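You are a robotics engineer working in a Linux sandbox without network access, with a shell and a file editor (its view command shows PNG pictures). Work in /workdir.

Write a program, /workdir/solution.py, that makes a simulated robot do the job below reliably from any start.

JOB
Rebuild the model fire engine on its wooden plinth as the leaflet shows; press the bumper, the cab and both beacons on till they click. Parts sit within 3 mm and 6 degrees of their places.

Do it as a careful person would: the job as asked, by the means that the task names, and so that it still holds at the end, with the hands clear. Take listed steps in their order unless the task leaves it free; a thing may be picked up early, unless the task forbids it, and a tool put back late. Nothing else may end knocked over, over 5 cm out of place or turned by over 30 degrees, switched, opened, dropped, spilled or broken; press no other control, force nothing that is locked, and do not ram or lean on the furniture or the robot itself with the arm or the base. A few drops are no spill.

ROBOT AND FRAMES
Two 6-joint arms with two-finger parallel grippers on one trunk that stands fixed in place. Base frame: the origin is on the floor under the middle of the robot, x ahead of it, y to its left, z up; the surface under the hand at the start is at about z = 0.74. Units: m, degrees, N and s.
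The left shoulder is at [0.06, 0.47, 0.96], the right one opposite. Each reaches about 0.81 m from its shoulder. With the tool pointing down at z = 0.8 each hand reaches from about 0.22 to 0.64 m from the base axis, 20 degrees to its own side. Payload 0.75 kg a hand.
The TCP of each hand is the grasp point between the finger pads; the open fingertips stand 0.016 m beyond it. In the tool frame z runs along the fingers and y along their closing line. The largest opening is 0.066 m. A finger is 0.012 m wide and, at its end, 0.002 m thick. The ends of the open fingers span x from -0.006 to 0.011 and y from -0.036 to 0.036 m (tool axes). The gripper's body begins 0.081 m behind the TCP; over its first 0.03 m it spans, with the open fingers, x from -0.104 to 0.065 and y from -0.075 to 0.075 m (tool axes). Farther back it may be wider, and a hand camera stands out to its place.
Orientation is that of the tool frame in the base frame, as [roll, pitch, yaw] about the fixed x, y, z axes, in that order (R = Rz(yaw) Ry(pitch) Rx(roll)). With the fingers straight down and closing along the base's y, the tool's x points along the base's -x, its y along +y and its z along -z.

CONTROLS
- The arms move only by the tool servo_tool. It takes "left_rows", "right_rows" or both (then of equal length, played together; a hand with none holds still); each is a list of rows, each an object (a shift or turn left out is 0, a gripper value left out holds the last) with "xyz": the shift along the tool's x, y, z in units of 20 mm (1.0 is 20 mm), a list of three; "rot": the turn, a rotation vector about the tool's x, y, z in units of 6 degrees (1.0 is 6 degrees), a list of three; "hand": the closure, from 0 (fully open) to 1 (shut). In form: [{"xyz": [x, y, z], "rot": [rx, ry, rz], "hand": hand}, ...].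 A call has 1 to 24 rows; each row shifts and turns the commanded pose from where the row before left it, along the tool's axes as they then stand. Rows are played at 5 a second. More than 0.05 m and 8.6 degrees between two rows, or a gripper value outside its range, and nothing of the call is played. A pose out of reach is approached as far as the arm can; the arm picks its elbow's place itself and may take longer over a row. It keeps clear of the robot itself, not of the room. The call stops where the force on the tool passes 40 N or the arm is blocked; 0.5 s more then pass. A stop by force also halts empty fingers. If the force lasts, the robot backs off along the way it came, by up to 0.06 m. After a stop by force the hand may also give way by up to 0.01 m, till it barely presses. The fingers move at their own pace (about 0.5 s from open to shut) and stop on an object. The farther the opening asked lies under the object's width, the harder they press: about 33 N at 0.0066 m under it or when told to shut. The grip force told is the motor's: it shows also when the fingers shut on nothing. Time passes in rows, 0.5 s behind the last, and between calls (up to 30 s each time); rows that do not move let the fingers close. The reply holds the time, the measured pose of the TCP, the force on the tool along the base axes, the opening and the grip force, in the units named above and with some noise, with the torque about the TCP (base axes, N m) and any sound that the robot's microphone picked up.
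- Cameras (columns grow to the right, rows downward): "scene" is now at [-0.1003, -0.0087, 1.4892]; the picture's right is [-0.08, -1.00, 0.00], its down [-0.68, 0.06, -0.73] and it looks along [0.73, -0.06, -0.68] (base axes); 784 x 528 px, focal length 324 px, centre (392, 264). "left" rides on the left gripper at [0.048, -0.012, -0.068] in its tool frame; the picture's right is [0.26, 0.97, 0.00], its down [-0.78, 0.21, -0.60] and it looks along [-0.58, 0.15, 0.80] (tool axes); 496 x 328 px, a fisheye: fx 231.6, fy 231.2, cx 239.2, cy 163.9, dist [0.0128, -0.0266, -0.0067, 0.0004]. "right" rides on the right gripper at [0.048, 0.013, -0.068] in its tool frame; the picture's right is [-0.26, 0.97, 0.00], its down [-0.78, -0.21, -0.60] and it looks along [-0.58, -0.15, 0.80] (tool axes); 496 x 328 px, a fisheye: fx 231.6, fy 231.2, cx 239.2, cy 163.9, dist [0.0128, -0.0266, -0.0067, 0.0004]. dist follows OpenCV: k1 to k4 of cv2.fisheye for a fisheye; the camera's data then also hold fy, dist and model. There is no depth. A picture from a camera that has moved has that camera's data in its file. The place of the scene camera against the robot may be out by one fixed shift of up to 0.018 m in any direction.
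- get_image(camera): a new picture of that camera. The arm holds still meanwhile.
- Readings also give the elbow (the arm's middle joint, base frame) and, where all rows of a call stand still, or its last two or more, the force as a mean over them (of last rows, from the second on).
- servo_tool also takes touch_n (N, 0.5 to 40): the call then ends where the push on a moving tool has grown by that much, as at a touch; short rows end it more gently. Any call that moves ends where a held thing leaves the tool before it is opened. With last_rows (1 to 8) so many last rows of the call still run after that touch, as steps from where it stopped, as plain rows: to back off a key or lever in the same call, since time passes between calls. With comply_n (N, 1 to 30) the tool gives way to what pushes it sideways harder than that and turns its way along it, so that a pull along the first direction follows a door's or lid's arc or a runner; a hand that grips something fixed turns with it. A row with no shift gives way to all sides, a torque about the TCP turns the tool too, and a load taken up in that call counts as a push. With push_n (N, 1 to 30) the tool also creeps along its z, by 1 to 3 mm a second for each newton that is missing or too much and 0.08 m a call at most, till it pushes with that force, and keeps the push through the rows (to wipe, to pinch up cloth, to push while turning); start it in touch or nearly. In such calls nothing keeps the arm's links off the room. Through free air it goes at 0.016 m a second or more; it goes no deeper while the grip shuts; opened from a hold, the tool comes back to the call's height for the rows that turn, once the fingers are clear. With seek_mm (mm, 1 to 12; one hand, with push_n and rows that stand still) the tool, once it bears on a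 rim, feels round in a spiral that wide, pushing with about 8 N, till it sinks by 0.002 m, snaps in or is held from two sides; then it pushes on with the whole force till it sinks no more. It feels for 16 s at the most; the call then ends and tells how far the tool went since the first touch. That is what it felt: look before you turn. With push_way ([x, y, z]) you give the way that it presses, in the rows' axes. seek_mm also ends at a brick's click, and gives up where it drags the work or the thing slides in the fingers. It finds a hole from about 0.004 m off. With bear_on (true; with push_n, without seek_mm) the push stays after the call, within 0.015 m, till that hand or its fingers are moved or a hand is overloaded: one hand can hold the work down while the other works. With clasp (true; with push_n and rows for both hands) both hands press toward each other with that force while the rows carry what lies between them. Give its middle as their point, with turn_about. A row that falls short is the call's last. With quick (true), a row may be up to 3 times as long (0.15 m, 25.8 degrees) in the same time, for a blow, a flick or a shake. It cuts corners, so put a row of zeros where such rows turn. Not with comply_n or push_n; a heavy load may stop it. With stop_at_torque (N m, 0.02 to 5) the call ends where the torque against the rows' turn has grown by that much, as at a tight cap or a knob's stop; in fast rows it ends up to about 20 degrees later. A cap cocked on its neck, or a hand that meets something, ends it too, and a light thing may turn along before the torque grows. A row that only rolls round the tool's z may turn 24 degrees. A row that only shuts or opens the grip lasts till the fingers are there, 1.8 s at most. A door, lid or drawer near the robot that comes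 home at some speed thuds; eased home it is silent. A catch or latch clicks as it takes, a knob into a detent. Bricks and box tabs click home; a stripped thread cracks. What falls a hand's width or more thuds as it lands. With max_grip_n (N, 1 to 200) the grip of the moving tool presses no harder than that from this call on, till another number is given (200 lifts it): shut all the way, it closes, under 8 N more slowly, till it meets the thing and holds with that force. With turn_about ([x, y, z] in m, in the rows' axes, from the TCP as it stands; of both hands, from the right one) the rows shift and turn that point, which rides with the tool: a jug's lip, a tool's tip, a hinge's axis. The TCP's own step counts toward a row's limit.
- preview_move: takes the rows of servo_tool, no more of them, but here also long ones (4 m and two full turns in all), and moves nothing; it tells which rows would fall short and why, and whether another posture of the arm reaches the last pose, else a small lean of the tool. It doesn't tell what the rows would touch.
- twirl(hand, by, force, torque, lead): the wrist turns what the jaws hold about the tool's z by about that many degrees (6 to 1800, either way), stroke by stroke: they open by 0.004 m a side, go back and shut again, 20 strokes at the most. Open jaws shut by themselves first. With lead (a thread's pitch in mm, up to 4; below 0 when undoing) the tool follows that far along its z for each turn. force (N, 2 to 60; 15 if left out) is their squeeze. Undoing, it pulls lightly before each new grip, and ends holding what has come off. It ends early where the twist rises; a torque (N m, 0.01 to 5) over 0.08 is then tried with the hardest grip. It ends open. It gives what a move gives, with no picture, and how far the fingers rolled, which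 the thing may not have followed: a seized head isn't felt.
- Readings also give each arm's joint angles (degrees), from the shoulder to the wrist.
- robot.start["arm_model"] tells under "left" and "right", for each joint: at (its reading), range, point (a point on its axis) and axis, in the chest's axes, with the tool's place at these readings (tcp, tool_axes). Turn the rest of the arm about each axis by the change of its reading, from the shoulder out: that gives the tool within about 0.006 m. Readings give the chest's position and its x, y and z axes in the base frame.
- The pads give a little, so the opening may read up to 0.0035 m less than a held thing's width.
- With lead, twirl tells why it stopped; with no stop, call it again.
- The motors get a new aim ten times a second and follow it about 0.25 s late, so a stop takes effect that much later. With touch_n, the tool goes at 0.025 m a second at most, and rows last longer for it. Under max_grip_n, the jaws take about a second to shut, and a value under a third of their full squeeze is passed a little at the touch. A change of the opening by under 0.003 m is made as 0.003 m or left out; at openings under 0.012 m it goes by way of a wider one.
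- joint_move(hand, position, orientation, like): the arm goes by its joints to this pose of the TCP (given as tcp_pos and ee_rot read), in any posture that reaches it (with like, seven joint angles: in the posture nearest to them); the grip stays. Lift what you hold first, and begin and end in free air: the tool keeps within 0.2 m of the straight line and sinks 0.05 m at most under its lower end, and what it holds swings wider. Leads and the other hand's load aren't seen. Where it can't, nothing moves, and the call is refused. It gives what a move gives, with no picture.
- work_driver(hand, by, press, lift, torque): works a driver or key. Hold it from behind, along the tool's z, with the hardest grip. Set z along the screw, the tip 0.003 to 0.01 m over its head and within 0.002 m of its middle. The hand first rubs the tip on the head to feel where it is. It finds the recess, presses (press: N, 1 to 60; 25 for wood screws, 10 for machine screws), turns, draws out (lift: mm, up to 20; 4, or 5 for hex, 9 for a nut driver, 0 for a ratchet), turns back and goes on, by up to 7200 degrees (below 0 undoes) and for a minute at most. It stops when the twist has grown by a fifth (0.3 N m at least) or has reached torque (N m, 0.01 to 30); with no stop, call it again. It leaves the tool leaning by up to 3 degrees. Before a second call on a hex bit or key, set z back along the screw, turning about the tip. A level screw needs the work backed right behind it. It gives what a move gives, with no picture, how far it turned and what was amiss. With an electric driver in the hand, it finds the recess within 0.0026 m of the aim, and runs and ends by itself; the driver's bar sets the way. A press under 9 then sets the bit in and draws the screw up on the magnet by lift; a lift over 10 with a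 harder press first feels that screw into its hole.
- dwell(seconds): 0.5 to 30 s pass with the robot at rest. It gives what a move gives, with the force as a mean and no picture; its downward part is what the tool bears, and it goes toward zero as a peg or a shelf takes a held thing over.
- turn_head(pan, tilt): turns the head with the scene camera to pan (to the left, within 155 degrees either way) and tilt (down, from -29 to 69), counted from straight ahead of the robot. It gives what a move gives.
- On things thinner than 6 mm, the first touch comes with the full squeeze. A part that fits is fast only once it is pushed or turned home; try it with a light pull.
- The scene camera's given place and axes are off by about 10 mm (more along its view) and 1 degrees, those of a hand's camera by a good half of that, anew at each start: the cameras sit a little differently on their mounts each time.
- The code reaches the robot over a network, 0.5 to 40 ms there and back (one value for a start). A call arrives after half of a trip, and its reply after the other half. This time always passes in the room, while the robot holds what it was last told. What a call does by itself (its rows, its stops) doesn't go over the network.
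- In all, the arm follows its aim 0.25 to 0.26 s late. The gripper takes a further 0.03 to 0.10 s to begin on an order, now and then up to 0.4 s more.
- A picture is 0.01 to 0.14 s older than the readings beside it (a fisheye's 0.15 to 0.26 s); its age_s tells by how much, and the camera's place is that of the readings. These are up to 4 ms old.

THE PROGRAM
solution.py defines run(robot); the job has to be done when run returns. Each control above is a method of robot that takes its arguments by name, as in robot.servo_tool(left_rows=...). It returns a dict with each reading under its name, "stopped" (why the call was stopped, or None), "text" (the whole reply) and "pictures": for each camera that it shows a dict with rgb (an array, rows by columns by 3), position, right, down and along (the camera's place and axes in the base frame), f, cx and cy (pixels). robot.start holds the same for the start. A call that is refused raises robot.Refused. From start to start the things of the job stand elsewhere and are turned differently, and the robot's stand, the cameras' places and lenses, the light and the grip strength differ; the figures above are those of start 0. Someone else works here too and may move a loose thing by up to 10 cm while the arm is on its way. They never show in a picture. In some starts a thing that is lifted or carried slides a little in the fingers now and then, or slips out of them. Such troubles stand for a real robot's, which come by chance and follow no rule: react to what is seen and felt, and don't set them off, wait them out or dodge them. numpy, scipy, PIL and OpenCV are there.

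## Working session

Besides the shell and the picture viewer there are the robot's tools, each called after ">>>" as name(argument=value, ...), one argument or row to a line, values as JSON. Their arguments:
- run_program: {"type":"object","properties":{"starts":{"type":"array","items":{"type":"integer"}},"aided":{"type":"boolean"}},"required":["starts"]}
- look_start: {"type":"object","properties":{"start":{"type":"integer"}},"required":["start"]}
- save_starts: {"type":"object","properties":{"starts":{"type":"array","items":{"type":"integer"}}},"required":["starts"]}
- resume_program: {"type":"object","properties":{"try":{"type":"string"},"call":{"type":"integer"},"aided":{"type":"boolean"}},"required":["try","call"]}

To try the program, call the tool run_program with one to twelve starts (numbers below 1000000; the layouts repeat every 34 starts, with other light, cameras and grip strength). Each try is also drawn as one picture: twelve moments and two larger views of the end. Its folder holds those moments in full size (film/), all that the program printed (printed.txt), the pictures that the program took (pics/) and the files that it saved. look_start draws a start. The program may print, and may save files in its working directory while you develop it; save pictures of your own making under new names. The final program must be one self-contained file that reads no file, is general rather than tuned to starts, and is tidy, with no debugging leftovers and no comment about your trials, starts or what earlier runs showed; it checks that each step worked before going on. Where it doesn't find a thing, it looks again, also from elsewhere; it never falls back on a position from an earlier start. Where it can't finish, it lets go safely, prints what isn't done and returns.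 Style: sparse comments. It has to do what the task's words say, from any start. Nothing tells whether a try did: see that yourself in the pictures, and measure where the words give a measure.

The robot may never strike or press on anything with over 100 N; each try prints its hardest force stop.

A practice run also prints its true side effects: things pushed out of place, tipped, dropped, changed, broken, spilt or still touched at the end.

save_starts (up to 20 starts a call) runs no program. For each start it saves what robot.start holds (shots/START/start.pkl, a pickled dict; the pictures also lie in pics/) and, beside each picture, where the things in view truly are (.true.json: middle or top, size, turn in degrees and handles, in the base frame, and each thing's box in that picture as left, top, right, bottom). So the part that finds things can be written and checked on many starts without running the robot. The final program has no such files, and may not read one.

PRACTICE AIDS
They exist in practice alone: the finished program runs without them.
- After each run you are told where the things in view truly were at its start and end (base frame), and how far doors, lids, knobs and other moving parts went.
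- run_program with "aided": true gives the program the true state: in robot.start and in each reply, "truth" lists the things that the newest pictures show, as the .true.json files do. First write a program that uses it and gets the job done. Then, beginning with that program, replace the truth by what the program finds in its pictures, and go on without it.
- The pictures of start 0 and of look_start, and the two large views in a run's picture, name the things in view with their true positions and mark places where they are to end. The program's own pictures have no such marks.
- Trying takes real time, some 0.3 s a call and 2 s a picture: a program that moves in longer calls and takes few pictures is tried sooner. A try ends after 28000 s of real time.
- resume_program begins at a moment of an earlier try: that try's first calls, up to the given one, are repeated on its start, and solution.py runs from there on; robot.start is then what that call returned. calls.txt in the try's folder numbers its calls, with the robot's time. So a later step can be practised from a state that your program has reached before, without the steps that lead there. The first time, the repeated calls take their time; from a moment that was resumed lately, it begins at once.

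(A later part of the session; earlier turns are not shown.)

```bash
cd /workdir && wc -l src/*.py && cat mk.sh && cat src/y1.py && ls runs | tail -8
```

```text
   219 src/a_geom.py
    24 src/b_prim.py
   273 src/b_qkit.py
   217 src/c_pic.py
   105 src/d_kin.py
    69 src/e_fit.py
    71 src/e_load.py
   174 src/f_find.py
   282 src/g_scene.py
   293 src/h_arm.py
   211 src/i_plan.py
   165 src/k_look.py
   386 src/m_job.py
   125 src/x_log.py
     4 src/y1.py
  2618 total
#!/bin/bash
cd /workdir
if [ $# = 0 ]; then cat src/[a-w]_*.py | grep -v '^ *note(' > solution.py; else cat src/[a-w]_*.py $(for f in "$@"; do echo src/$f.py; done) > solution.py; fi
python3 -m py_compile solution.py
RESUME=('023_start118',378)
def EXPERIMENT(b):
    del STEPS[4:]
    b.build()
035_start137
035_start138
035_start139
035_start140
035_start152
035_start158
035_start159
036_start138
```

```bash
cd /workdir && cat src/m_job.py
```

```text
# The job

# Where to try in turn when a part comes to stand on its pins' tips, in units of its play.
PECKS = np.array([(0, 0), (0, 0), (1, 0), (-1, 0), (0, 1), (0, -1), (1.3, 1.3), (-1.3, -1.3), (1.3, -1.3), (-1.3, 1.3),
                  (2.4, 0), (-2.4, 0), (0, 2.4), (0, -2.4)])


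def squared(place, grasp, share=1.0):
    """Where a part at this place in the hand comes to lie when the jaws have closed on it and turned it square."""
    middle = apply(grasp, PAD)
    face = np.eye(3)[np.abs(grasp[:3, 1]).argmax()]
    axis = place[:3, :3] @ face * np.sign(face @ grasp[:3, 1])
    R = turn(share * unit(np.cross(axis, [0, 1, 0])) * np.arccos(min(axis[1], 1))) @ place[:3, :3]
    return pose(apply(place, middle) * [1, 0, 1], R) @ pose(-middle)


class Builder(Bench):
    def look_round(self):
        self.get_bearings()
        pictures = self.survey()
        self.find([CHASSIS], pictures)
        if not self.loose:
            raise Defeat("the chassis can't be found")
        self.built["chassis"], = self.loose
        self.find(PARTS, pictures)

    def build(self):
        tries, shunned = Counter(), {name: [] for name, *_ in STEPS}
        for _ in range(3):
            while step := next((step for step in STEPS if step[0] not in self.built), None):
                tries[step[0]] += 1
                if tries[step[0]] > 12:
                    raise Defeat("the %s won't go on" % step[0])
                try:
                    self.transfer(step, shunned[step[0]])
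                except Trouble as trouble:
                    note("TROUBLE", step[0], trouble)
                    self.recover(step)
                    self.review([step[2]])
            if self.review([name for name, *_ in STEPS]):
                return
        raise Defeat("parts keep coming off")

    def review(self, names):
        """Inspects those of these parts that are only set on; any that has come off is loose again."""
        for name, kind, *_ in STEPS:
            if name in names and name in self.built and not kind.press and kind is not INTERIOR:
                thing = self.built.pop(name)
                if self.inspect(thing):
                    self.built[name] = thing
        return all(name in self.built for name in names)

    def seat(self, step):
        return self.built[step[2]].T @ pose(step[3])

    def at_hand(self, kind):
        """The loose parts of this kind, once all that is in doubt has been looked into."""
        for _ in range(3):
            if self.clues or self.scene.missing([kind] * PARTS.count(kind)):
                self.find(PARTS)
            if things := [thing for thing in self.loose if thing.kind is kind]:
                return things
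        raise Defeat("the %s is nowhere to be seen" % kind.name)

    def transfer(self, step, shunned):
        """Takes the part to its seat, or to where it can be taken better."""
        things = self.at_hand(step[1])
        seat = reachable_seat(self.arms, self.scene, things[0], self.seat(step))
        if seat is None:
            raise Defeat("the %s's seat is out of reach" % step[0])
        plans = [(plan_transfer(self.arms, self.scene, thing, seat, shunned, direct=thing.lead > 0.1 or not ground(thing.centre)), thing)
                 for thing in things]
        if not any(plan for plan, _ in plans):
            plans = [(plan_fetch(self.arms, self.scene, thing, shunned), thing) for thing in things]
        plan, thing = min(plans, key=lambda pair: pair[0].cost if pair[0] else np.inf)
        if plan is None:
            raise Trouble("no hand gets at the %s" % step[0])
        arm, thing.T = plan.arm, thing.T @ plan.spin
        note("PLAN", step[0], arm.side, "cost %.1f width %.1f opening %.1f" % (plan.cost, plan.width, plan.opening), thing.centre, "->", plan.goal is not None and plan.goal[:3, 3], plan.final, (thing.T @ plan.grasp)[:3, 2])
        shunned.append((arm, thing.T @ plan.grasp))
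        self.park(but=arm)
        self.pick(thing, plan)
        shunned.pop()
        astray = offset(arm.load.place, inv(plan.grasp))
        note("   astray", fmt(astray), apply(arm.load.place @ plan.grasp, PAD) - PAD)
        if plan.goal is None or np.linalg.norm(astray[3:]) > 6 * DEG or np.linalg.norm(apply(arm.load.place @ plan.grasp, PAD) - PAD) > 3:
            plan = (plan_transfer(self.arms, self.scene, thing, seat, holder=arm, direct=plan.final)
                    or plan_laying(self.arms, self.scene, arm))
            note("   onward", plan and (plan.cost, plan.goal[2, :3], (plan.goal @ plan.grasp)[:3, 2]))
            if plan is None:
                raise Trouble("there is no room to set the %s down" % step[0])
        if plan.final:
            self.insert(arm, step, plan.goal)
        else:
            self.set_down(arm, plan.goal)

    def recover(self, step):
        """Draws the hands up, and sets down what they still hold."""
        for arm, attempt in itertools.product(self.arms, range(4)):
            if arm.load and (arm.width < 1.2 or attempt == 3):
                self.lose(arm.load.thing, arm.tool[:3, 3])
                arm.load = None
            if arm.parked or attempt and not arm.load and arm.width > OPEN - 4:
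                continue
            with contextlib.suppress(Trouble):
                if arm.room(arm.tool) < 15:
                    arm.glide([backed(arm.tool, 35)], pace=12)
                if not arm.load:
                    arm.grip(OPEN)
                    continue
                self.in_hand(arm, arm.look())
                plan = attempt < 2 and (plan_transfer(self.arms, self.scene, arm.load.thing, self.seat(step), holder=arm, direct=False)
                                        or plan_laying(self.arms, self.scene, arm))
                self.set_down(arm, plan.goal if plan else arm.load.origin)

    def locate(self, thing, pic, shift=2.0, angle=3.0, reaches=(3, 2)):
        """Refits a loose part with a new picture; the older ones count only if they agree."""
        alone = self.scene.fit(thing, [pic], rest_prior(thing, shift, angle), reaches=reaches)[0]
        moved = np.abs(apply(alone, thing.shape.corners) - apply(thing.T, thing.shape.corners)).max() > 2 and not thing.kind.round
        thing.pictures = [pic] if moved else thing.pictures[-3:] + [pic]
        return self.scene.refit(thing, thing.pictures, rest_prior(thing, shift, angle), reaches)

    def pick(self, thing, plan):
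        arm = plan.arm

        def hold(dz=0.0):
            return backed(thing.T @ plan.grasp, dz)

        tips = apply(hold(), [(x, y * plan.opening / 2, 16) for x in (-1.1, 8.9) for y in (-1, 1)])
        clear = max(apply(thing.T, thing.shape.corners)[:, 2].max() - tips[:, 2].min(), 4) + 3
        if arm.width < OPEN - 4:
            arm.grip(OPEN)
        arm.travel(hold(max(clear + 28, TALLEST - tips[:, 2].min())))
        pic = self.look(arm, thing)
        self.locate(thing, pic, 3, 4, (6, 4, 3, 2))
        likeness = self.scene.likeness(thing, pic)
        note("   likeness %.2f" % likeness)
        if likeness < 0.6:
            self.lose(thing, thing.centre)
            raise Trouble("the %s isn't where it was" % thing.kind.name)
        self.note_strays(pic, thing.centre)
        if self.clues:
            raise Trouble("things have been moved")
        if arm.strain(hold()) == np.inf or self.scene.hand_gap(hold(), plan.opening, [thing]) < -0.5:
            raise Trouble("the %s lies otherwise than thought" % thing.kind.name)
        arm.grip(plan.opening)
        arm.glide([hold(clear + 6)])
        arm.settle(hold(clear + 2), within=1.0)
        self.locate(thing, arm.look())
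        for dz in np.arange(clear - 2, 1, -4):
            arm.step(hold(dz))
            if np.linalg.norm(arm.miss(hold(dz))[:2]) > 1.5:
                arm.settle(hold(dz), within=1.0, tries=3)
        arm.settle(hold(), within=0.8)
        if arm.miss(hold())[2] > 3.5:
            raise Trouble("the fingers don't get down round the %s" % thing.kind.name)
        arm.relax()
        if np.linalg.norm(arm.miss(hold())) > 1.8:
            arm.settle(hold(), within=0.8)
        closing = arm.tool
        arm.grip(0, max_grip_n=25)
        note("   gripped", arm.width, arm.reply[arm.side + "_grasp_force"])
        if arm.width < 1.2 or abs(arm.width - plan.width) > 3 + 0.5 * plan.width * (plan.goal is None):
            arm.grip(plan.opening)
            self.lose(thing, thing.centre)
            raise Trouble("the grip on the %s missed" % thing.kind.name)
        arm.lower(closing, PAD, 1)
        pic = arm.look()
        place = inv(arm.tool) @ thing.T
        place[1, 3] -= apply(place @ plan.grasp, PAD)[1]
        fits = []
        for share in (0, 0.33, 0.67, 1) if plan.goal is None else [0 if thing.kind.round else 1]:
            thing.T = arm.tool @ squared(place, plan.grasp, share)
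            doubt = (1.5, 4) if plan.goal is None else (np.array([0.7, 0.7, 0.2]), np.array([0.5, 0.5, 1]))
            fits.append((self.scene.refit(thing, [pic], spread(*doubt), (4, 3, 2)), thing.T))
        share, thing.T = max(fits, key=lambda fit: fit[0])
        arm.load, thing.pictures = Load(thing, inv(arm.tool) @ thing.T, arm.width, pic.seen_from(arm.mount)), []
        note("   held", pic.n, fmt(offset(arm.load.place, place)), "%.2f" % share)
        arm.glide([raised(arm.tool, 25)], pace=12)
        if plan.goal is None:
            self.in_hand(arm, arm.look())

    def in_hand(self, arm, pic):
        arm.load.thing.T = arm.tool @ arm.load.place
        arm.load.follow(pic.seen_from(arm.mount, pic.free & ~self.scene.hidden(arm.load.thing, pic)), -arm.tool[2, :3])
        arm.load.thing.T = arm.tool @ arm.load.place

    def set_down(self, arm, goal):
        load = arm.load
        arm.travel(raised(goal, 18) @ inv(load.place))
        self.in_hand(arm, arm.look())
        for dz in (9, 5, 2.5):
            arm.settle(raised(goal, dz) @ inv(load.place), within=2, tries=3)
        for dz in (1, 0, -1, -2):
            arm.step(raised(goal, dz) @ inv(load.place), learn=False)
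            if apply(arm.tool @ load.place, load.thing.shape.corners)[:, 2].min() < 0.4:
                break
        load.thing.T = resting(load.thing.shape, arm.tool @ load.place)
        self.release(arm)
        pic = self.look(arm, load.thing)
        self.locate(load.thing, pic, reaches=(5, 3, 2))
        note("   set down, likeness %.2f" % self.scene.likeness(load.thing, pic))
        if load.thing.doubtful or goal[2, 2] < 0.999 or self.scene.likeness(load.thing, pic) < 1.1:
            self.lose(load.thing, load.thing.centre)

    def release(self, arm):
        """Opens as far as there is room, and draws back."""
        arm.relax()
        tool, thing = arm.tool, arm.load.thing
        margin = next((m for m in (16, 11, 7) if self.scene.hand_gap(tool, min(arm.width + m, OPEN), [thing], 3) > 1.5), 4)
        arm.load = None
        arm.grip(min(arm.width + margin, OPEN))
        for dz in np.arange(3, apply(thing.T, thing.shape.corners)[:, 2].max() - tool[2, 3] + 22, 4):
            arm.step(backed(tool, dz))
        arm.glide([backed(arm.tool, 30)], pace=12)
        arm.grip(OPEN)

    def watch(self, step, arm):
        """Refits the held part, the chassis and this step's carrier with a new picture."""
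        pic, chassis, carrier = arm.look(), self.built["chassis"], self.built[step[2]]
        if arm.load:
            self.in_hand(arm, pic)
            pic = pic.seen_from(pic.T, pic.free & ~grown(pic.covered(arm.load.thing.shape.solids, arm.load.thing.T), 3))
        chassis.pictures = chassis.pictures[-1:] + [pic]
        T, _, share = self.scene.fit(chassis, chassis.pictures, rest_prior(chassis, 1.0, 0.4), reaches=(4, 3, 2), most=700)
        note("   watch chassis", fmt(offset(T, chassis.T)), "%.2f" % share)
        shift = T @ inv(chassis.T)
        for thing in self.built.values():
            thing.T = T if thing is chassis else shift @ thing.T
        if carrier is not chassis:
            T, _, share = self.scene.fit(carrier, [pic], spread(np.array([0.5, 0.5, 0.1]), np.array([0.1, 0.1, 0.4])), reaches=(3, 2), most=500)
            note("   watch carrier", fmt(offset(T, carrier.T)), "%.2f" % share)
            carrier.T = T

    def insert(self, arm, step, goal):
        """Sets the held part on its pins, lets go, and presses it home if it clicks."""
        thing, twist = arm.load.thing, inv(self.seat(step)) @ goal
        arm.sounds, self.built["chassis"].pictures = "", []
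        arm.travel(raised(goal, thing.kind.mouths[0] + 22) @ inv(arm.load.place))
        self.watch(step, arm)
        with self.steadying(self.built[step[2]], arm):
            self.peck(arm, step, twist)
            thing.T = self.seat(step) @ max(thing.kind.spins, key=lambda spin: np.trace(spin.T @ twist))
            if thing.kind is BEACON:  # fingertips would slide off its dome
                arm.press(arm.load.place[:3, 3], thing.T[:3, 3])
            self.release(arm)
        if not (thing.kind.press and arm.clicked) and not self.inspect(thing, [T for T in thing.kind.mistakes if T[0, 0] < -0.9]):
            raise Trouble("the %s doesn't sit" % step[0])
        if thing.kind.press and not arm.clicked:
            self.press_home(thing)
        self.built[step[0]] = thing

    def peck(self, arm, step, twist):
        """Lowers the held part gently, here and there if need be, till it slides onto its pins."""
        load, kind = arm.load, step[1]
        mouths, low_enough = kind.mouths, 2.0 if self.built[step[2]].kind.tail else 0.5

        def aim(aside=(0, 0)):
            return nudge(self.seat(step) @ twist, np.r_[aside, 0, 0, 0, 0]) @ inv(load.place)

        for aside in PECKS * kind.play:
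            if arm.strain(aim()) == np.inf or self.scene.hand_gap(aim(), load.width, [load.thing]) < -1.5:
                raise Trouble("the %s sits badly in the hand" % step[0])
            place = load.place
            arm.settle(raised(aim(aside), mouths[0] + 4), place[:3, 3], within=0.8, tries=6)
            self.watch(step, arm)
            if np.linalg.norm(apply(load.place - place, kind.shape.middle)) > 2.5:  # to be seen better from higher up
                load.place, mouths = place, kind.mouths
                arm.glide([raised(aim(aside), mouths[0] + 22)], pace=12)
                self.watch(step, arm)
                continue
            for mouth, floor in zip(mouths, [*np.add(mouths[1:], 3.5), low_enough]):
                if (height := arm.thread(aim(aside), load.place[:3, 3], mouth, floor)) > floor:
                    break
            if height < (2.8 if kind.shape.size[0] > 80 else min(mouths[-1], 7.3) - 2.2):
                return
            mouths = kind.mouths if height > mouths[-1] + 3 else mouths[-1:]
            arm.relax()
        raise Trouble("the %s doesn't find its pins" % step[0])

    @contextlib.contextmanager
    def steadying(self, carrier, busy):
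        """Rests the other hand's fingertips on the tail of a part that would tip under the busy hand's push."""
        arm, found = next(arm for arm in self.arms if arm is not busy), None
        if carrier.kind.tail and arm.outward * (apply(carrier.T, carrier.kind.tail) - busy.tool[:3, 3])[1] > 0:
            tools, tips = touches(apply(carrier.T, carrier.kind.tail))
            apart = np.linalg.norm((tools - busy.tool)[:, :3] @ [0, 0, -130, 1], axis=1)
            with self.scene.sharing(busy.hand):
                found = cheapest(touch_strains(arm, tools) + (np.maximum(320 - apart, 0) / 25) ** 2, lambda i: (
                    0 if self.scene.hand_gap(tools[i], 0, [carrier]) > 6 else np.inf, 0), 400)
        if found is None:
            yield
            return
        touch, tip = tools[found[0]], tips[found[0]]
        note("   STEADY", touch[:3, 2], "%.1f" % found[1], apart[found[0]])
        try:
            with self.scene.sharing(busy.hand):
                self.approach(arm, touch, tip)
            arm.lower(raised(touch, 1), tip, 0)
            arm.relax()
            note("   steady at", arm.miss(touch, tip))
            with self.scene.sharing(arm.hand):
                yield
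        finally:
            with self.scene.sharing(busy.hand):
                if not arm.parked:
                    arm.glide([raised(arm.tool, 25)], pace=12)
                self.park(but=busy)
                arm.grip(OPEN)

    def approach(self, arm, touch, tip):
        """Brings the closed fingertips to just over where they are to touch."""
        arm.grip(0)
        arm.travel(raised(touch, 16))
        arm.look()
        for dz in (8, 4):
            arm.settle(raised(touch, dz), tip, within=0.6)

    def judge(self, thing, pic, mistakes):
        """How much better a picture suits a part on its seat than off it, how surely it is there, and its best place off the seat."""
        seat, shape, fits = thing.T, thing.shape, []
        lifts = [pose((0, 0, 0.8)), pose((0, 0, 7.3))] + [pose((0, 0, 4), ry(s / shape.size[0])) for s in (10, -10) if shape.size[0] > 80]
        for k, start in enumerate([*lifts, *mistakes]):
            thing.T = seat @ start
            T, _, share = self.scene.fit(thing, [pic], spread(np.array([0.4, 0.4, 0.9]), 1), reaches=(3, 2))
            seated = k < len(lifts) and apply(T - seat, shape.corners)[:, 2].max() < 3.4
            fits.append((share + red_match(shape, T, [pic]) + self.scene.favours(pic, thing, T, fits[0][2] if fits else T), seated, T))
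        thing.T = seat
        on, off = (max((fit for fit in fits if fit[1] == seated), key=lambda fit: fit[0], default=(fits[0][0] - 1, seated, seat))
                   for seated in (True, False))
        note("   SITS", thing.kind.name, pic.n, fmt(offset(on[2], seat)), "lead %.2f there %.2f" % (on[0] - off[0], self.scene.favours(pic, thing, on[2])))
        return on[0] - off[0], self.scene.favours(pic, thing, (on if on[0] > off[0] else off)[2]), off[2]

    def inspect(self, thing, mistakes=()):
        """Whether a part, seen from the side, is down on its seat. In doubt it is looked at from elsewhere too."""
        pictures, verdicts, lead, there = [], [], 0, 0
        while len(pictures) < 3 and (lead < 0.25 or there < 0):
            if not (pic := self.view(thing.centre, max(110, thing.shape.radius + 30), 48, pictures, across=thing.length)):
                break
            pictures.append(pic)
            verdicts.append(self.judge(thing, pic, mistakes))
            lead, there = np.mean([verdict[:2] for verdict in verdicts], 0)
        if there < -0.05:
            self.lose(thing, thing.centre)
        elif lead < -0.2:
            thing.T = min(verdicts, key=lambda verdict: verdict[0])[2]
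        return there >= -0.05 and lead >= -0.2

    def press_home(self, thing):
        """Presses on the part with closed fingertips till it clicks."""
        spot = apply(thing.T, thing.kind.press)
        tools, tips = touches(spot)
        costs, arm = min(((touch_strains(arm, tools), arm) for arm in self.arms), key=lambda option: option[0].min() + option[1].parked)
        for _ in range(6):
            found = cheapest(costs, lambda i: (0.3 * max(4 - self.scene.hand_gap(tools[i], 0, [thing], 4), 0) ** 2, 0), 400)
            if found is None:
                break
            touch, tip = tools[found[0]], tips[found[0]]
            note("   PRESS", thing.kind.name, touch[:3, 2], touch[:3, 0], "%.1f" % found[1])
            costs += np.abs(tools - touch)[:, :3, :3].max((1, 2)) < 0.6
            self.park(but=arm)
            self.approach(arm, touch, tip)
            arm.sounds = ""
            for dz in (2, 0, -1):
                arm.step(raised(touch, dz), tip, learn=False)
            arm.press(tip, spot)
            arm.glide([raised(touch, 25)], pace=12)
            arm.grip(OPEN)
            if arm.clicked:
                return
            if not self.inspect(thing):
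                raise Trouble("the %s came off under the fingers" % thing.kind.name)
        print("No click was heard from the %s." % thing.kind.name)


def run(robot):
    builder = Builder(robot)
    try:
        builder.look_round()
        builder.build()
    except (Trouble, Defeat) as trouble:
        print("Stopped: %s. Not done: %s." % (trouble, ", ".join(name for name, *_ in STEPS if name not in builder.built)))
    with contextlib.suppress(Trouble):
        builder.park()
```

```bash
cd /workdir && cat src/i_plan.py src/x_log.py
```

```text
# Choosing hands, grasps and places to regrip

DETOUR = 5.0


class Plan:
    """One transfer: the part is taken at 'spin' of its pose and set down at 'goal', its seat or a spot on the mat."""

    def __init__(self, cost, arm, grasp, width, opening, spin=np.eye(4), goal=None, final=False):
        self.cost, self.arm, self.grasp, self.width, self.opening = cost, arm, grasp, width, opening
        self.spin, self.goal, self.final = spin, goal, final


def backed(tool, by):
    """The tool drawn up and off what lies between its fingers."""
    return pose(tool[:3, 3] + by * unit(UP - tool[2, 1] * tool[:3, 1]), tool[:3, :3])


def hold_strains(arm, tools):
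    steep = (tools[..., 2, 2] < -0.5) & (np.abs(tools[..., 2, 1]) < 0.5)
    strains = np.full(steep.shape, np.inf)
    if steep.any():
        tools = tools[steep]
        glance = np.arccos(0.58 * tools[:, 2, 0] - 0.81 * tools[:, 2, 2]) / DEG
        strains[steep] = ((arm.strain(tools) + arm.strain(tools + pose(UP * 35) - np.eye(4))) / 2
                          + (np.maximum(glance - 50, 0) / 20) ** 2)
    return strains


def crowding(scene, thing, T, grasp, opening, least):
    """A cost for how near the hand comes to other things on its way down to this grasp."""
    tool, gap = T @ grasp, np.inf
    for dz in (0, 10, 24, 50):
        hand = backed(tool, dz)
        gap = min(gap, scene.hand_gap(hand, opening, [thing], 5) - min(dz / 10, 2))
        if gap < least or dz < 20 and min(gap_between(BODY, hand, thing.shape, T, 8) - 4, *(
                gap_between(FINGER, F, thing.shape, T, 8) for F in finger_poses(hand, opening))) < min(least, 0.8):
            return np.inf
    return 0.3 * max(3 - gap, 0) ** 2


def best_opening(scene, thing, T, grasp, width, margin=None):
    """The cost of the room that the hand has at this grasp, and how wide to open. Setting down needs only a margin."""
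    found = (np.inf, OPEN)
    if scene.gap(BODY, T @ grasp, [thing], 5) < 4 + min(margin or 0, 0):
        return found
    for penalty, opening, least in [(0, width + 5, margin)] if margin else [
            (0, max(width + 16, 32), 1.2), (0.7, width + 8, 1.0), (2, width + 5, 0.4)]:
        if penalty < found[0] and opening < OPEN + 8:
            opening = min(opening, OPEN)
            found = min(found, (penalty + crowding(scene, thing, T, grasp, opening, least), opening))
    return found


def cheapest(costs, check, effort):
    """The index with the least cost once check(index) has added its (cost, opening), that cost and that opening."""
    costs, openings = costs.copy(), {}
    while len(openings) < effort and costs.min() < np.inf:
        index = np.unravel_index(costs.argmin(), costs.shape)
        if index in openings:
            return index, costs[index], openings[index]
        extra, openings[index] = check(*index)
        costs[index] += extra
    return None


def free_spots(scene, thing, count):
    """Places on the mat with room around them, well apart."""
    spots = np.array([(x, y, 5) for x in range(-120, 121, 20) for y in range(-380, 381, 20)], float)
    room = (BOARD + 25 - np.abs(spots[:, :2])).min(1)
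    for other in scene.things[1:]:
        if other is not thing:
            room = np.minimum(room, other.shape.distance(apply(inv(other.T), spots), 80))
    chosen = []
    for k in range(count):
        chosen.append(spots[(room - k % 2 * 0.4 * np.abs(spots[:, 1] - scene.midline)).argmax()])
        room = np.where(np.linalg.norm(spots - chosen[-1], axis=1) < 200 / count ** 0.5, -1e3, room)
    return chosen


def lay(shape, up, spots, fold=1):
    """Poses on the mat, at each spot and turned all ways, in which this direction of the shape points up."""
    height = shape.middle @ up - (shape.corners @ up).min()
    poses = [pose([*spot[:2], height], rz(yaw) @ tilt_to(up)) @ pose(-shape.middle)
             for spot in spots for yaw in np.arange(0, 360 / fold, 20) * DEG]
    return [T for T in poses if (np.abs(apply(T, shape.corners)[:, :2]) < BOARD - 5).all()]


def reachable_seat(arms, scene, thing, seat):
    """The seat, tipped toward the robot if no hand can hold the part there upright."""
    kind = thing.kind
    for tip in (0, 4, 8, 12):
        T = nudge(seat, np.array([0, 0, 0.2 * tip, 0, -tip * DEG, 0]))
        costs = np.array([hold_strains(arm, (T @ kind.spins)[:, None] @ kind.grasps) for arm in arms])
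        if cheapest(costs, lambda a, s, g: best_opening(scene, thing, T @ kind.spins[s], kind.grasps[g], kind.widths[g], 0.2), 300):
            return T
    return None


def unwanted(arms, grasps, T, shunned):
    """A cost for grasps that are like those that have failed on this part."""
    costs = np.zeros((len(arms), len(grasps)))
    for arm, tool in shunned:
        costs[arms.index(arm)] += 3.0 * (np.abs(T @ grasps - tool)[:, :3, :3].max((1, 2)) < 0.3)
    return costs


@functools.cache
def turning_grasps(kind, up):
    """Grasps on a toppled part, their widths, and the cost of the best way to turn it over without meeting the mat."""
    grasps, widths, poor = kind.slanted(np.array(up))
    costs = np.full(len(grasps), np.inf)
    for _, held, cost in kind.turnings(np.array(up))[1:]:
        axes, heights = held @ grasps[:, :3, :3], grasps[:, :3, 3] @ held - (kind.shape.corners @ held).min()
        axes[:, 1] = -np.abs(axes[:, 1])
        gaps = heights + np.minimum((axes @ FINGER.corners.T).min(1) + axes[:, 1] * (widths + 5) / 2, (axes @ BODY.corners.T).min(1) - 4)
        costs = np.where(gaps > -0.5, np.minimum(costs, cost + 2 * (1 + axes[:, 2]) + 0.3 * np.maximum(4 - gaps, 0) ** 2), costs)
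    return grasps, widths, poor + costs


def plan_fetch(arms, scene, thing, shunned=()):
    """A hold by which a toppled part can be turned over, else a slanted one that brings it nearer; or None."""
    up = upper_side(thing.T)
    for phase in range(-1 if up[2] < 1 else 0, 12):
        grasps, widths, costs = turning_grasps(thing.kind, tuple(up)) if phase < 0 else thing.kind.slanted(up, phase)
        costs = costs + unwanted(arms, grasps, thing.T, shunned) + [hold_strains(arm, thing.T @ grasps) for arm in arms]
        if found := cheapest(costs, lambda a, g: best_opening(scene, thing, thing.T, grasps[g], widths[g]), 12000):
            (a, g), cost, opening = found
            return Plan(cost, arms[a], grasps[g], widths[g], opening)
    return None


def plan_laying(arms, scene, holder):
    """Where to lay the held part so that it comes to lie better than it did, or at least no worse; or None."""
    load, grasp = holder.load, inv(holder.load.place)
    kind, spots = load.thing.kind, free_spots(scene, load.thing, 12)
    ways = [(up, T, cost) for up, held, cost in kind.turnings(upper_side(load.origin)) for T in lay(kind.shape, held, spots)]
    ups, poses, costs = (np.array(column) for column in zip(*ways))

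    def check(i):
        gap = scene.hand_gap(poses[i] @ grasp, load.width + 5, [load.thing], 4)
        if gap < -1.5 or scene.gap(kind.shape, raised(poses[i], 4), [load.thing, scene.board]) < 10:
            return np.inf, OPEN
        onward = 0
        if ups[i, 2] < 1:
            grasps, _, turning = turning_grasps(kind, tuple(ups[i]))
            T = pose(poses[i, :3, 3], tilt_to(poses[i, :3, :3] @ ups[i]) @ poses[i, :3, :3])
            onward = min(*((turning + hold_strains(arm, T @ grasps)).min() for arm in arms), 50) / 2
        return 0.3 * (4 - gap) ** 2 + onward, OPEN

    found = cheapest(costs + holder.strain(poses @ grasp, 0.3) + holder.strain(poses @ grasp + pose(UP * 35) - np.eye(4), 0), check, 9000)
    return found and Plan(found[1], holder, grasp, load.width, OPEN, goal=poses[found[0]])


def touches(spot):
    """Tool poses from all round whose closed fingertips touch this spot, and the point of the tool that does."""
    ways = [rz(toward) @ ry(np.pi - lean) @ rz(spin) for toward in np.arange(-80, 81, 20) * DEG
            for lean in np.arange(0, 50, 6) * DEG for spin in np.arange(0, 360, 15) * DEG]
    tips = np.array([(3.9 - np.clip(50 * R[2, 0], -5, 5), -np.clip(50 * R[2, 1], -1.5, 1.5), 16) for R in ways])
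    return np.array([pose(spot, R) @ pose(-tip) for R, tip in zip(ways, tips)]), tips


def touch_strains(arm, tools):
    return arm.strain(tools, 2) + arm.strain(tools + pose(UP * 25) - np.eye(4), 2)


def plan_transfer(arms, scene, thing, seat, shunned=(), holder=None, direct=True, spots=6):
    """The first transfer of the easiest way to bring an upright part to its seat, or None.

    Every hold starts with its strain as its cost, and is checked for room only when the best way uses it.
    """
    kind, openings = thing.kind, {}
    if upper_side(holder.load.origin if holder else thing.T)[2] < 1:
        return None
    stops = [thing.T, seat] + lay(thing.shape, UP, free_spots(scene, thing, spots), len(kind.spins))
    grasps, widths, ranks = kind.grasps, kind.widths, kind.ranks
    if holder:
        grasps, widths, ranks = np.r_[grasps, [inv(holder.load.place)]], np.r_[widths, holder.load.width], np.r_[ranks, 0]
    costs = np.array([[hold_strains(arm, (T @ kind.spins)[:, None] @ grasps) for arm in arms] for T in stops])
    costs[1] += 0.5 * costs[1] + 0.5 * ranks
    costs[0] += 0.3 * ranks + np.stack([unwanted(arms, grasps, thing.T @ spin, shunned) for spin in kind.spins], 1)
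    costs[2:] *= 0.6
    if holder:
        hold = (0, arms.index(holder), 0, len(grasps) - 1)
        costs[0], costs[hold], openings[hold] = np.inf, 0, OPEN
    best = costs.min(2)
    while len(openings) < 900:
        first, second = ((best[end] + best[1:]).reshape(len(stops) - 1, -1) for end in (0, 1))
        total = first.min(1) + np.r_[0 if direct else np.inf, second[1:].min(1) + DETOUR]
        k = int(total.argmin())
        if total[k] == np.inf:
            break
        (a, g), (b, h) = (divmod(int(leg[k].argmin()), len(grasps)) for leg in (first, second))
        holds = [(0, a, g), (k + 1, a, g)] + [(1, b, h), (k + 1, b, h)] * bool(k)
        holds = [(stop, i, int(costs[stop, i, :, j].argmin()), j) for stop, i, j in holds]
        unchecked = sorted(hold for hold in holds if hold not in openings)
        if not unchecked:
            return Plan(total[k], arms[a], grasps[g], widths[g], openings[holds[0]],
                        kind.spins[holds[0][2]], stops[k + 1] @ kind.spins[holds[1][2]], k == 0)
        stop, _, spin, g = hold = unchecked[0]
        T = stops[stop] @ kind.spins[spin]
        if stop > 1 and scene.gap(thing.shape, T, [thing, scene.board], 8) < 7:
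            costs[stop] = np.inf
        else:
            margins = (-3, -0.5) if holder and g == len(grasps) - 1 else (None, 0.2)
            extra, openings[hold] = best_opening(scene, thing, T, grasps[g], widths[g], margins[stop == 1])
            costs[hold] += extra
        best[stop] = costs[stop].min(1)
    return plan_transfer(arms, scene, thing, seat, shunned, holder, direct, 24) if spots < 24 and best[0].min() < np.inf else None


import pickle, time, traceback
np.set_printoptions(suppress=True, linewidth=220, precision=2)
LOG=[]; NOTES=[]
def fmt(x): return ' '.join('%.2f'%v for v in np.r_[x[:3],x[3:]/DEG])
def note(*a): NOTES.append('[%d] '%len(LOG)+' '.join(str(x) for x in a).replace('np.float64','').replace('array',''))
class Spy:
    def __init__(s,robot):
        s.robot=robot; s.start=robot.start; s.Refused=robot.Refused; s.truth={}; s.n=0; s.see(robot.start); s.cpu=0
    def see(s,r):
        for t in r.get('truth') or []:
            k=t['name']
            if 'beacon' in k:
                ks=[n for n in s.truth if 'beacon' in n]
                d=[np.linalg.norm(np.array(s.truth[n]['centre'])-t['centre']) for n in ks]
                k=ks[int(np.argmin(d))] if ks and (min(d)<.005 or len(ks)==2) else 'amber beacon %d'%len(ks)
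            s.truth[k]=t
    def __getattr__(s,name):
        def call(**kw):
            r=getattr(s.robot,name)(**kw); s.see(r); d=dict(r)
            if r.get('pictures'):
                d['pictures']={}
                for c,p in r['pictures'].items(): s.n+=1; d['pictures'][c]={k:v for k,v in p.items() if k!='rgb'}; d['pictures'][c]['n']=s.n
            LOG.append((name,kw,d))
            odd=[l for l in r.get('text','').split('\n') if l and not l.startswith(('time','left','right','chest','head','stops so','stopped in'))]
            if name!='get_image' and (odd or r.get('stopped')): note('   >>',name,str(r.get('stopped'))[:110],odd)
            return r
        return call
NAMES={'bumper':'front bumper','headlight panel':'headlight panel','siren':'siren','bell':'brass bell','interior':'cab interior','cab':'fire engine cab','left beacon':'amber beacon 0','right beacon':'amber beacon 1','cradle':'boom cradle','engine cover':'engine cover','ladder':'yellow ladder','locker':'tool locker','turret':'boom turret','main boom':'main boom','basket boom':'basket boom','basket':'rescue basket','chassis':'fire engine chassis'}
SHOTS=[]
_look=Arm.look
def look(self):
    g=self.cal.camera(self.q); p=_look(self); p.n=self.robot.n
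    if not p.sure or np.abs(offset(p.T,g)[:3]).max()>1.5: note('   look',self.side,p.n,p.sure,fmt(offset(p.T,g)))
    SHOTS.append(dict(n=p.n,side=self.side,T=p.T,mount=self.mount,opening=p.opening,call=len(LOG),things=[(t.kind.name,t.T) for t in self.scene.things if t.kind],load=(self.load.thing.kind.name,self.load.place) if self.load else None))
    return p
Arm.look=look
_settle=Arm.settle
def settle(self,goal,point=PAD,**k):
    n=len(LOG); m=self.miss(goal,point); r=_settle(self,goal,point,**k)
    if not r or len(LOG)-n>5: note('   settle',r,len(LOG)-n,m,'->',self.miss(goal,point),offset(self.tool,goal)[3:]/DEG,'trim',self.trim/DEG)
    return r
Arm.settle=settle
def dump(extra=None):
    pickle.dump(dict(log=LOG,shots=SHOTS,extra=extra),open('log.pkl','wb')); open('notes.txt','w').write('\n'.join(NOTES)+'\n')
B=[]
def truth_pose(t):
    return B[0].W@pose([*np.array(t['centre'][:2])*1000,t['foot_top_z'][0]*1000],rz(t['yaw']*DEG))
def versus(thing):
    """the truth of this thing against the estimate: centre shift, yaw, true tilt"""
    b=B[0]
    if getattr(b,'W',None) is None: return ''
    name=NAMES[next(n for n,k,*_ in STEPS+[('chassis',CHASSIS)] if k is thing.kind)].rstrip(' 01')
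    ts=[t for k,t in b.robot.truth.items() if k.startswith(name)]
    if not ts: return 'no truth'
    d,t=min(((apply(b.W,np.array(t['centre'])*1000)-thing.centre,t) for t in ts),key=lambda p:np.linalg.norm(p[0]))
    return 'TRUTH %s yaw %.0f tilt %s/%.0f'%(d.round(1),rotvec(truth_pose(t)[:3,:3]@thing.T[:3,:3].T)[2]/DEG,t.get('tilt',0),np.arccos(min(1,thing.T[2,2]))/DEG)
_find=Bench.find
def find(self,kinds,*a,**k):
    t0=time.process_time(); was=list(self.scene.things); _find(self,kinds,*a,**k); tr=self.robot.truth; r=[t for t in self.scene.things if t not in was]
    if len(r)>10 and tr:
        ok=[x for x in r if x.kind.name!='beacon' and NAMES[next(n for n,k,*_ in STEPS if k is x.kind)] in tr]
        A=np.array([tr[NAMES[next(n for n,k,*_ in STEPS if k is x.kind)]]['centre'] for x in ok])*1000; Q=np.array([x.centre for x in ok]); keep=np.ones(len(A),bool)
        for lim in (20,5,2.5,0):
            a=A[keep]-A[keep].mean(0); b=Q[keep]-Q[keep].mean(0)
            th=np.arctan2((a[:,0]*b[:,1]-a[:,1]*b[:,0]).sum(),(a[:,:2]*b[:,:2]).sum()); self.W=pose(Q[keep].mean(0)-rz(th)@A[keep].mean(0),rz(th))
            e=np.linalg.norm(apply(self.W,A)-Q,axis=1); keep=e<max(lim,np.median(e)*2)
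    for x in r:
        if len(r)<=10 or x.merit<1.2 or x.lead<.15 or tr and x in ok and e[ok.index(x)]>2.5: note('   found',x.kind.name,x.centre.round(),'%.2f %.2f'%(x.merit,x.lead),versus(x))
    note('   find took %.0f s'%(time.process_time()-t0))
Bench.find=find
_in_hand=Builder.in_hand
def in_hand(self,arm,pic,*a):
    P=arm.load.place; _in_hand(self,arm,pic,*a); note('   in hand',pic.n,fmt(offset(arm.load.place,P)),'width %.1f'%arm.width,versus(arm.load.thing))
Builder.in_hand=in_hand
_locate=Builder.locate
def locate(self,thing,pic,*a,**k):
    P=thing.T; r=_locate(self,thing,pic,*a,**k); note('   locate',pic.n,fmt(offset(thing.T,P)),'share %.2f'%r,versus(thing)); return r
Builder.locate=locate
_inspect=Builder.inspect
def inspect(self,thing,*a):
    ok=_inspect(self,thing,*a); note('   RESULT',thing.kind.name,self.robot.n,ok,versus(thing)); return ok
Builder.inspect=inspect
_init=Builder.__init__
def init(self,robot): _init(self,robot); B.append(self)
Builder.__init__=init
CKPT={}; ALLKINDS={k.name:k for k in [CHASSIS]+[s[1] for s in STEPS]}
def checkpoint(b,tag):
    ts=b.scene.things
    CKPT[len(LOG)]=copy.deepcopy(dict(tag=tag,arms=[{k:(vars(v) if k=='cal' else v) for k,v in vars(a).items() if k not in('robot','scene','load')} for a in b.arms],
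        loads=[a.load and dict(vars(a.load),thing=ts.index(a.load.thing)) for a in b.arms],
        things=[(t.kind and t.kind.name,t.T) for t in ts],built={n:ts.index(t) for n,t in b.built.items()},clues=b.clues,
        midline=b.scene.midline,W=getattr(b,'W',None),truth=b.robot.truth))
    note('CKPT',tag)
def restore(b,c):
    for a,d in zip(b.arms,c['arms']):
        vars(a.cal).update(d.pop('cal')); vars(a).update(d)
    fixed=[b.scene.board.shape,EASEL,WALL,FOOT]
    ts=b.scene.things=[Thing(ALLKINDS[k].shape,T,ALLKINDS[k]) if k else Thing(fixed[i],T) for i,(k,T) in enumerate(c['things'])]
    b.scene.board,b.easel,b.scene.midline,b.W,b.robot.truth=ts[0],ts[1],c['midline'],c['W'],c['truth']
    b.built={n:ts[i] for n,i in c['built'].items()}; b.clues=c.get('clues',[])
    for a,l in zip(b.arms,c['loads']):
        if l: a.load=Load.__new__(Load); vars(a.load).update(l,thing=ts[l['thing']])
_transfer=Builder.transfer
def transfer(self,step,*a): checkpoint(self,step[0]); return _transfer(self,step,*a)
Builder.transfer=transfer
_press_home=Builder.press_home
def press_home(self,thing): checkpoint(self,'press '+thing.kind.name); return _press_home(self,thing)
Builder.press_home=press_home
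RESUME=None; EXPERIMENT=None
_run=run
def run(robot):
    spy=Spy(robot)
    try:
        if RESUME:
            start,cs=pickle.load(open('/workdir/runs/%s/ckpt.pkl'%RESUME[0],'rb')); spy.start=start; b=Builder(spy); restore(b,cs[RESUME[1]]); LOG.extend([('old',{},{})]*RESUME[1])
            (EXPERIMENT or Builder.build)(b)
        else: _run(spy)
    except Exception: note(traceback.format_exc()); print(traceback.format_exc()[-600:])
    finally:
        b=B[0]; import resource; note('cpu %.0f rss %.0f'%(time.process_time(),resource.getrusage(0).ru_maxrss/1024))
        print('built',len(b.built)-1,'calls',len(LOG),'pictures',spy.n,'troubles',[n.split('TROUBLE')[1] for n in NOTES if 'TROUBLE' in n])
        dump(dict(W=getattr(b,'W',None),built={n:t.T for n,t in b.built.items()},easel=b.easel.T))
        pickle.dump((spy.start,CKPT),open('ckpt.pkl','wb'))
```

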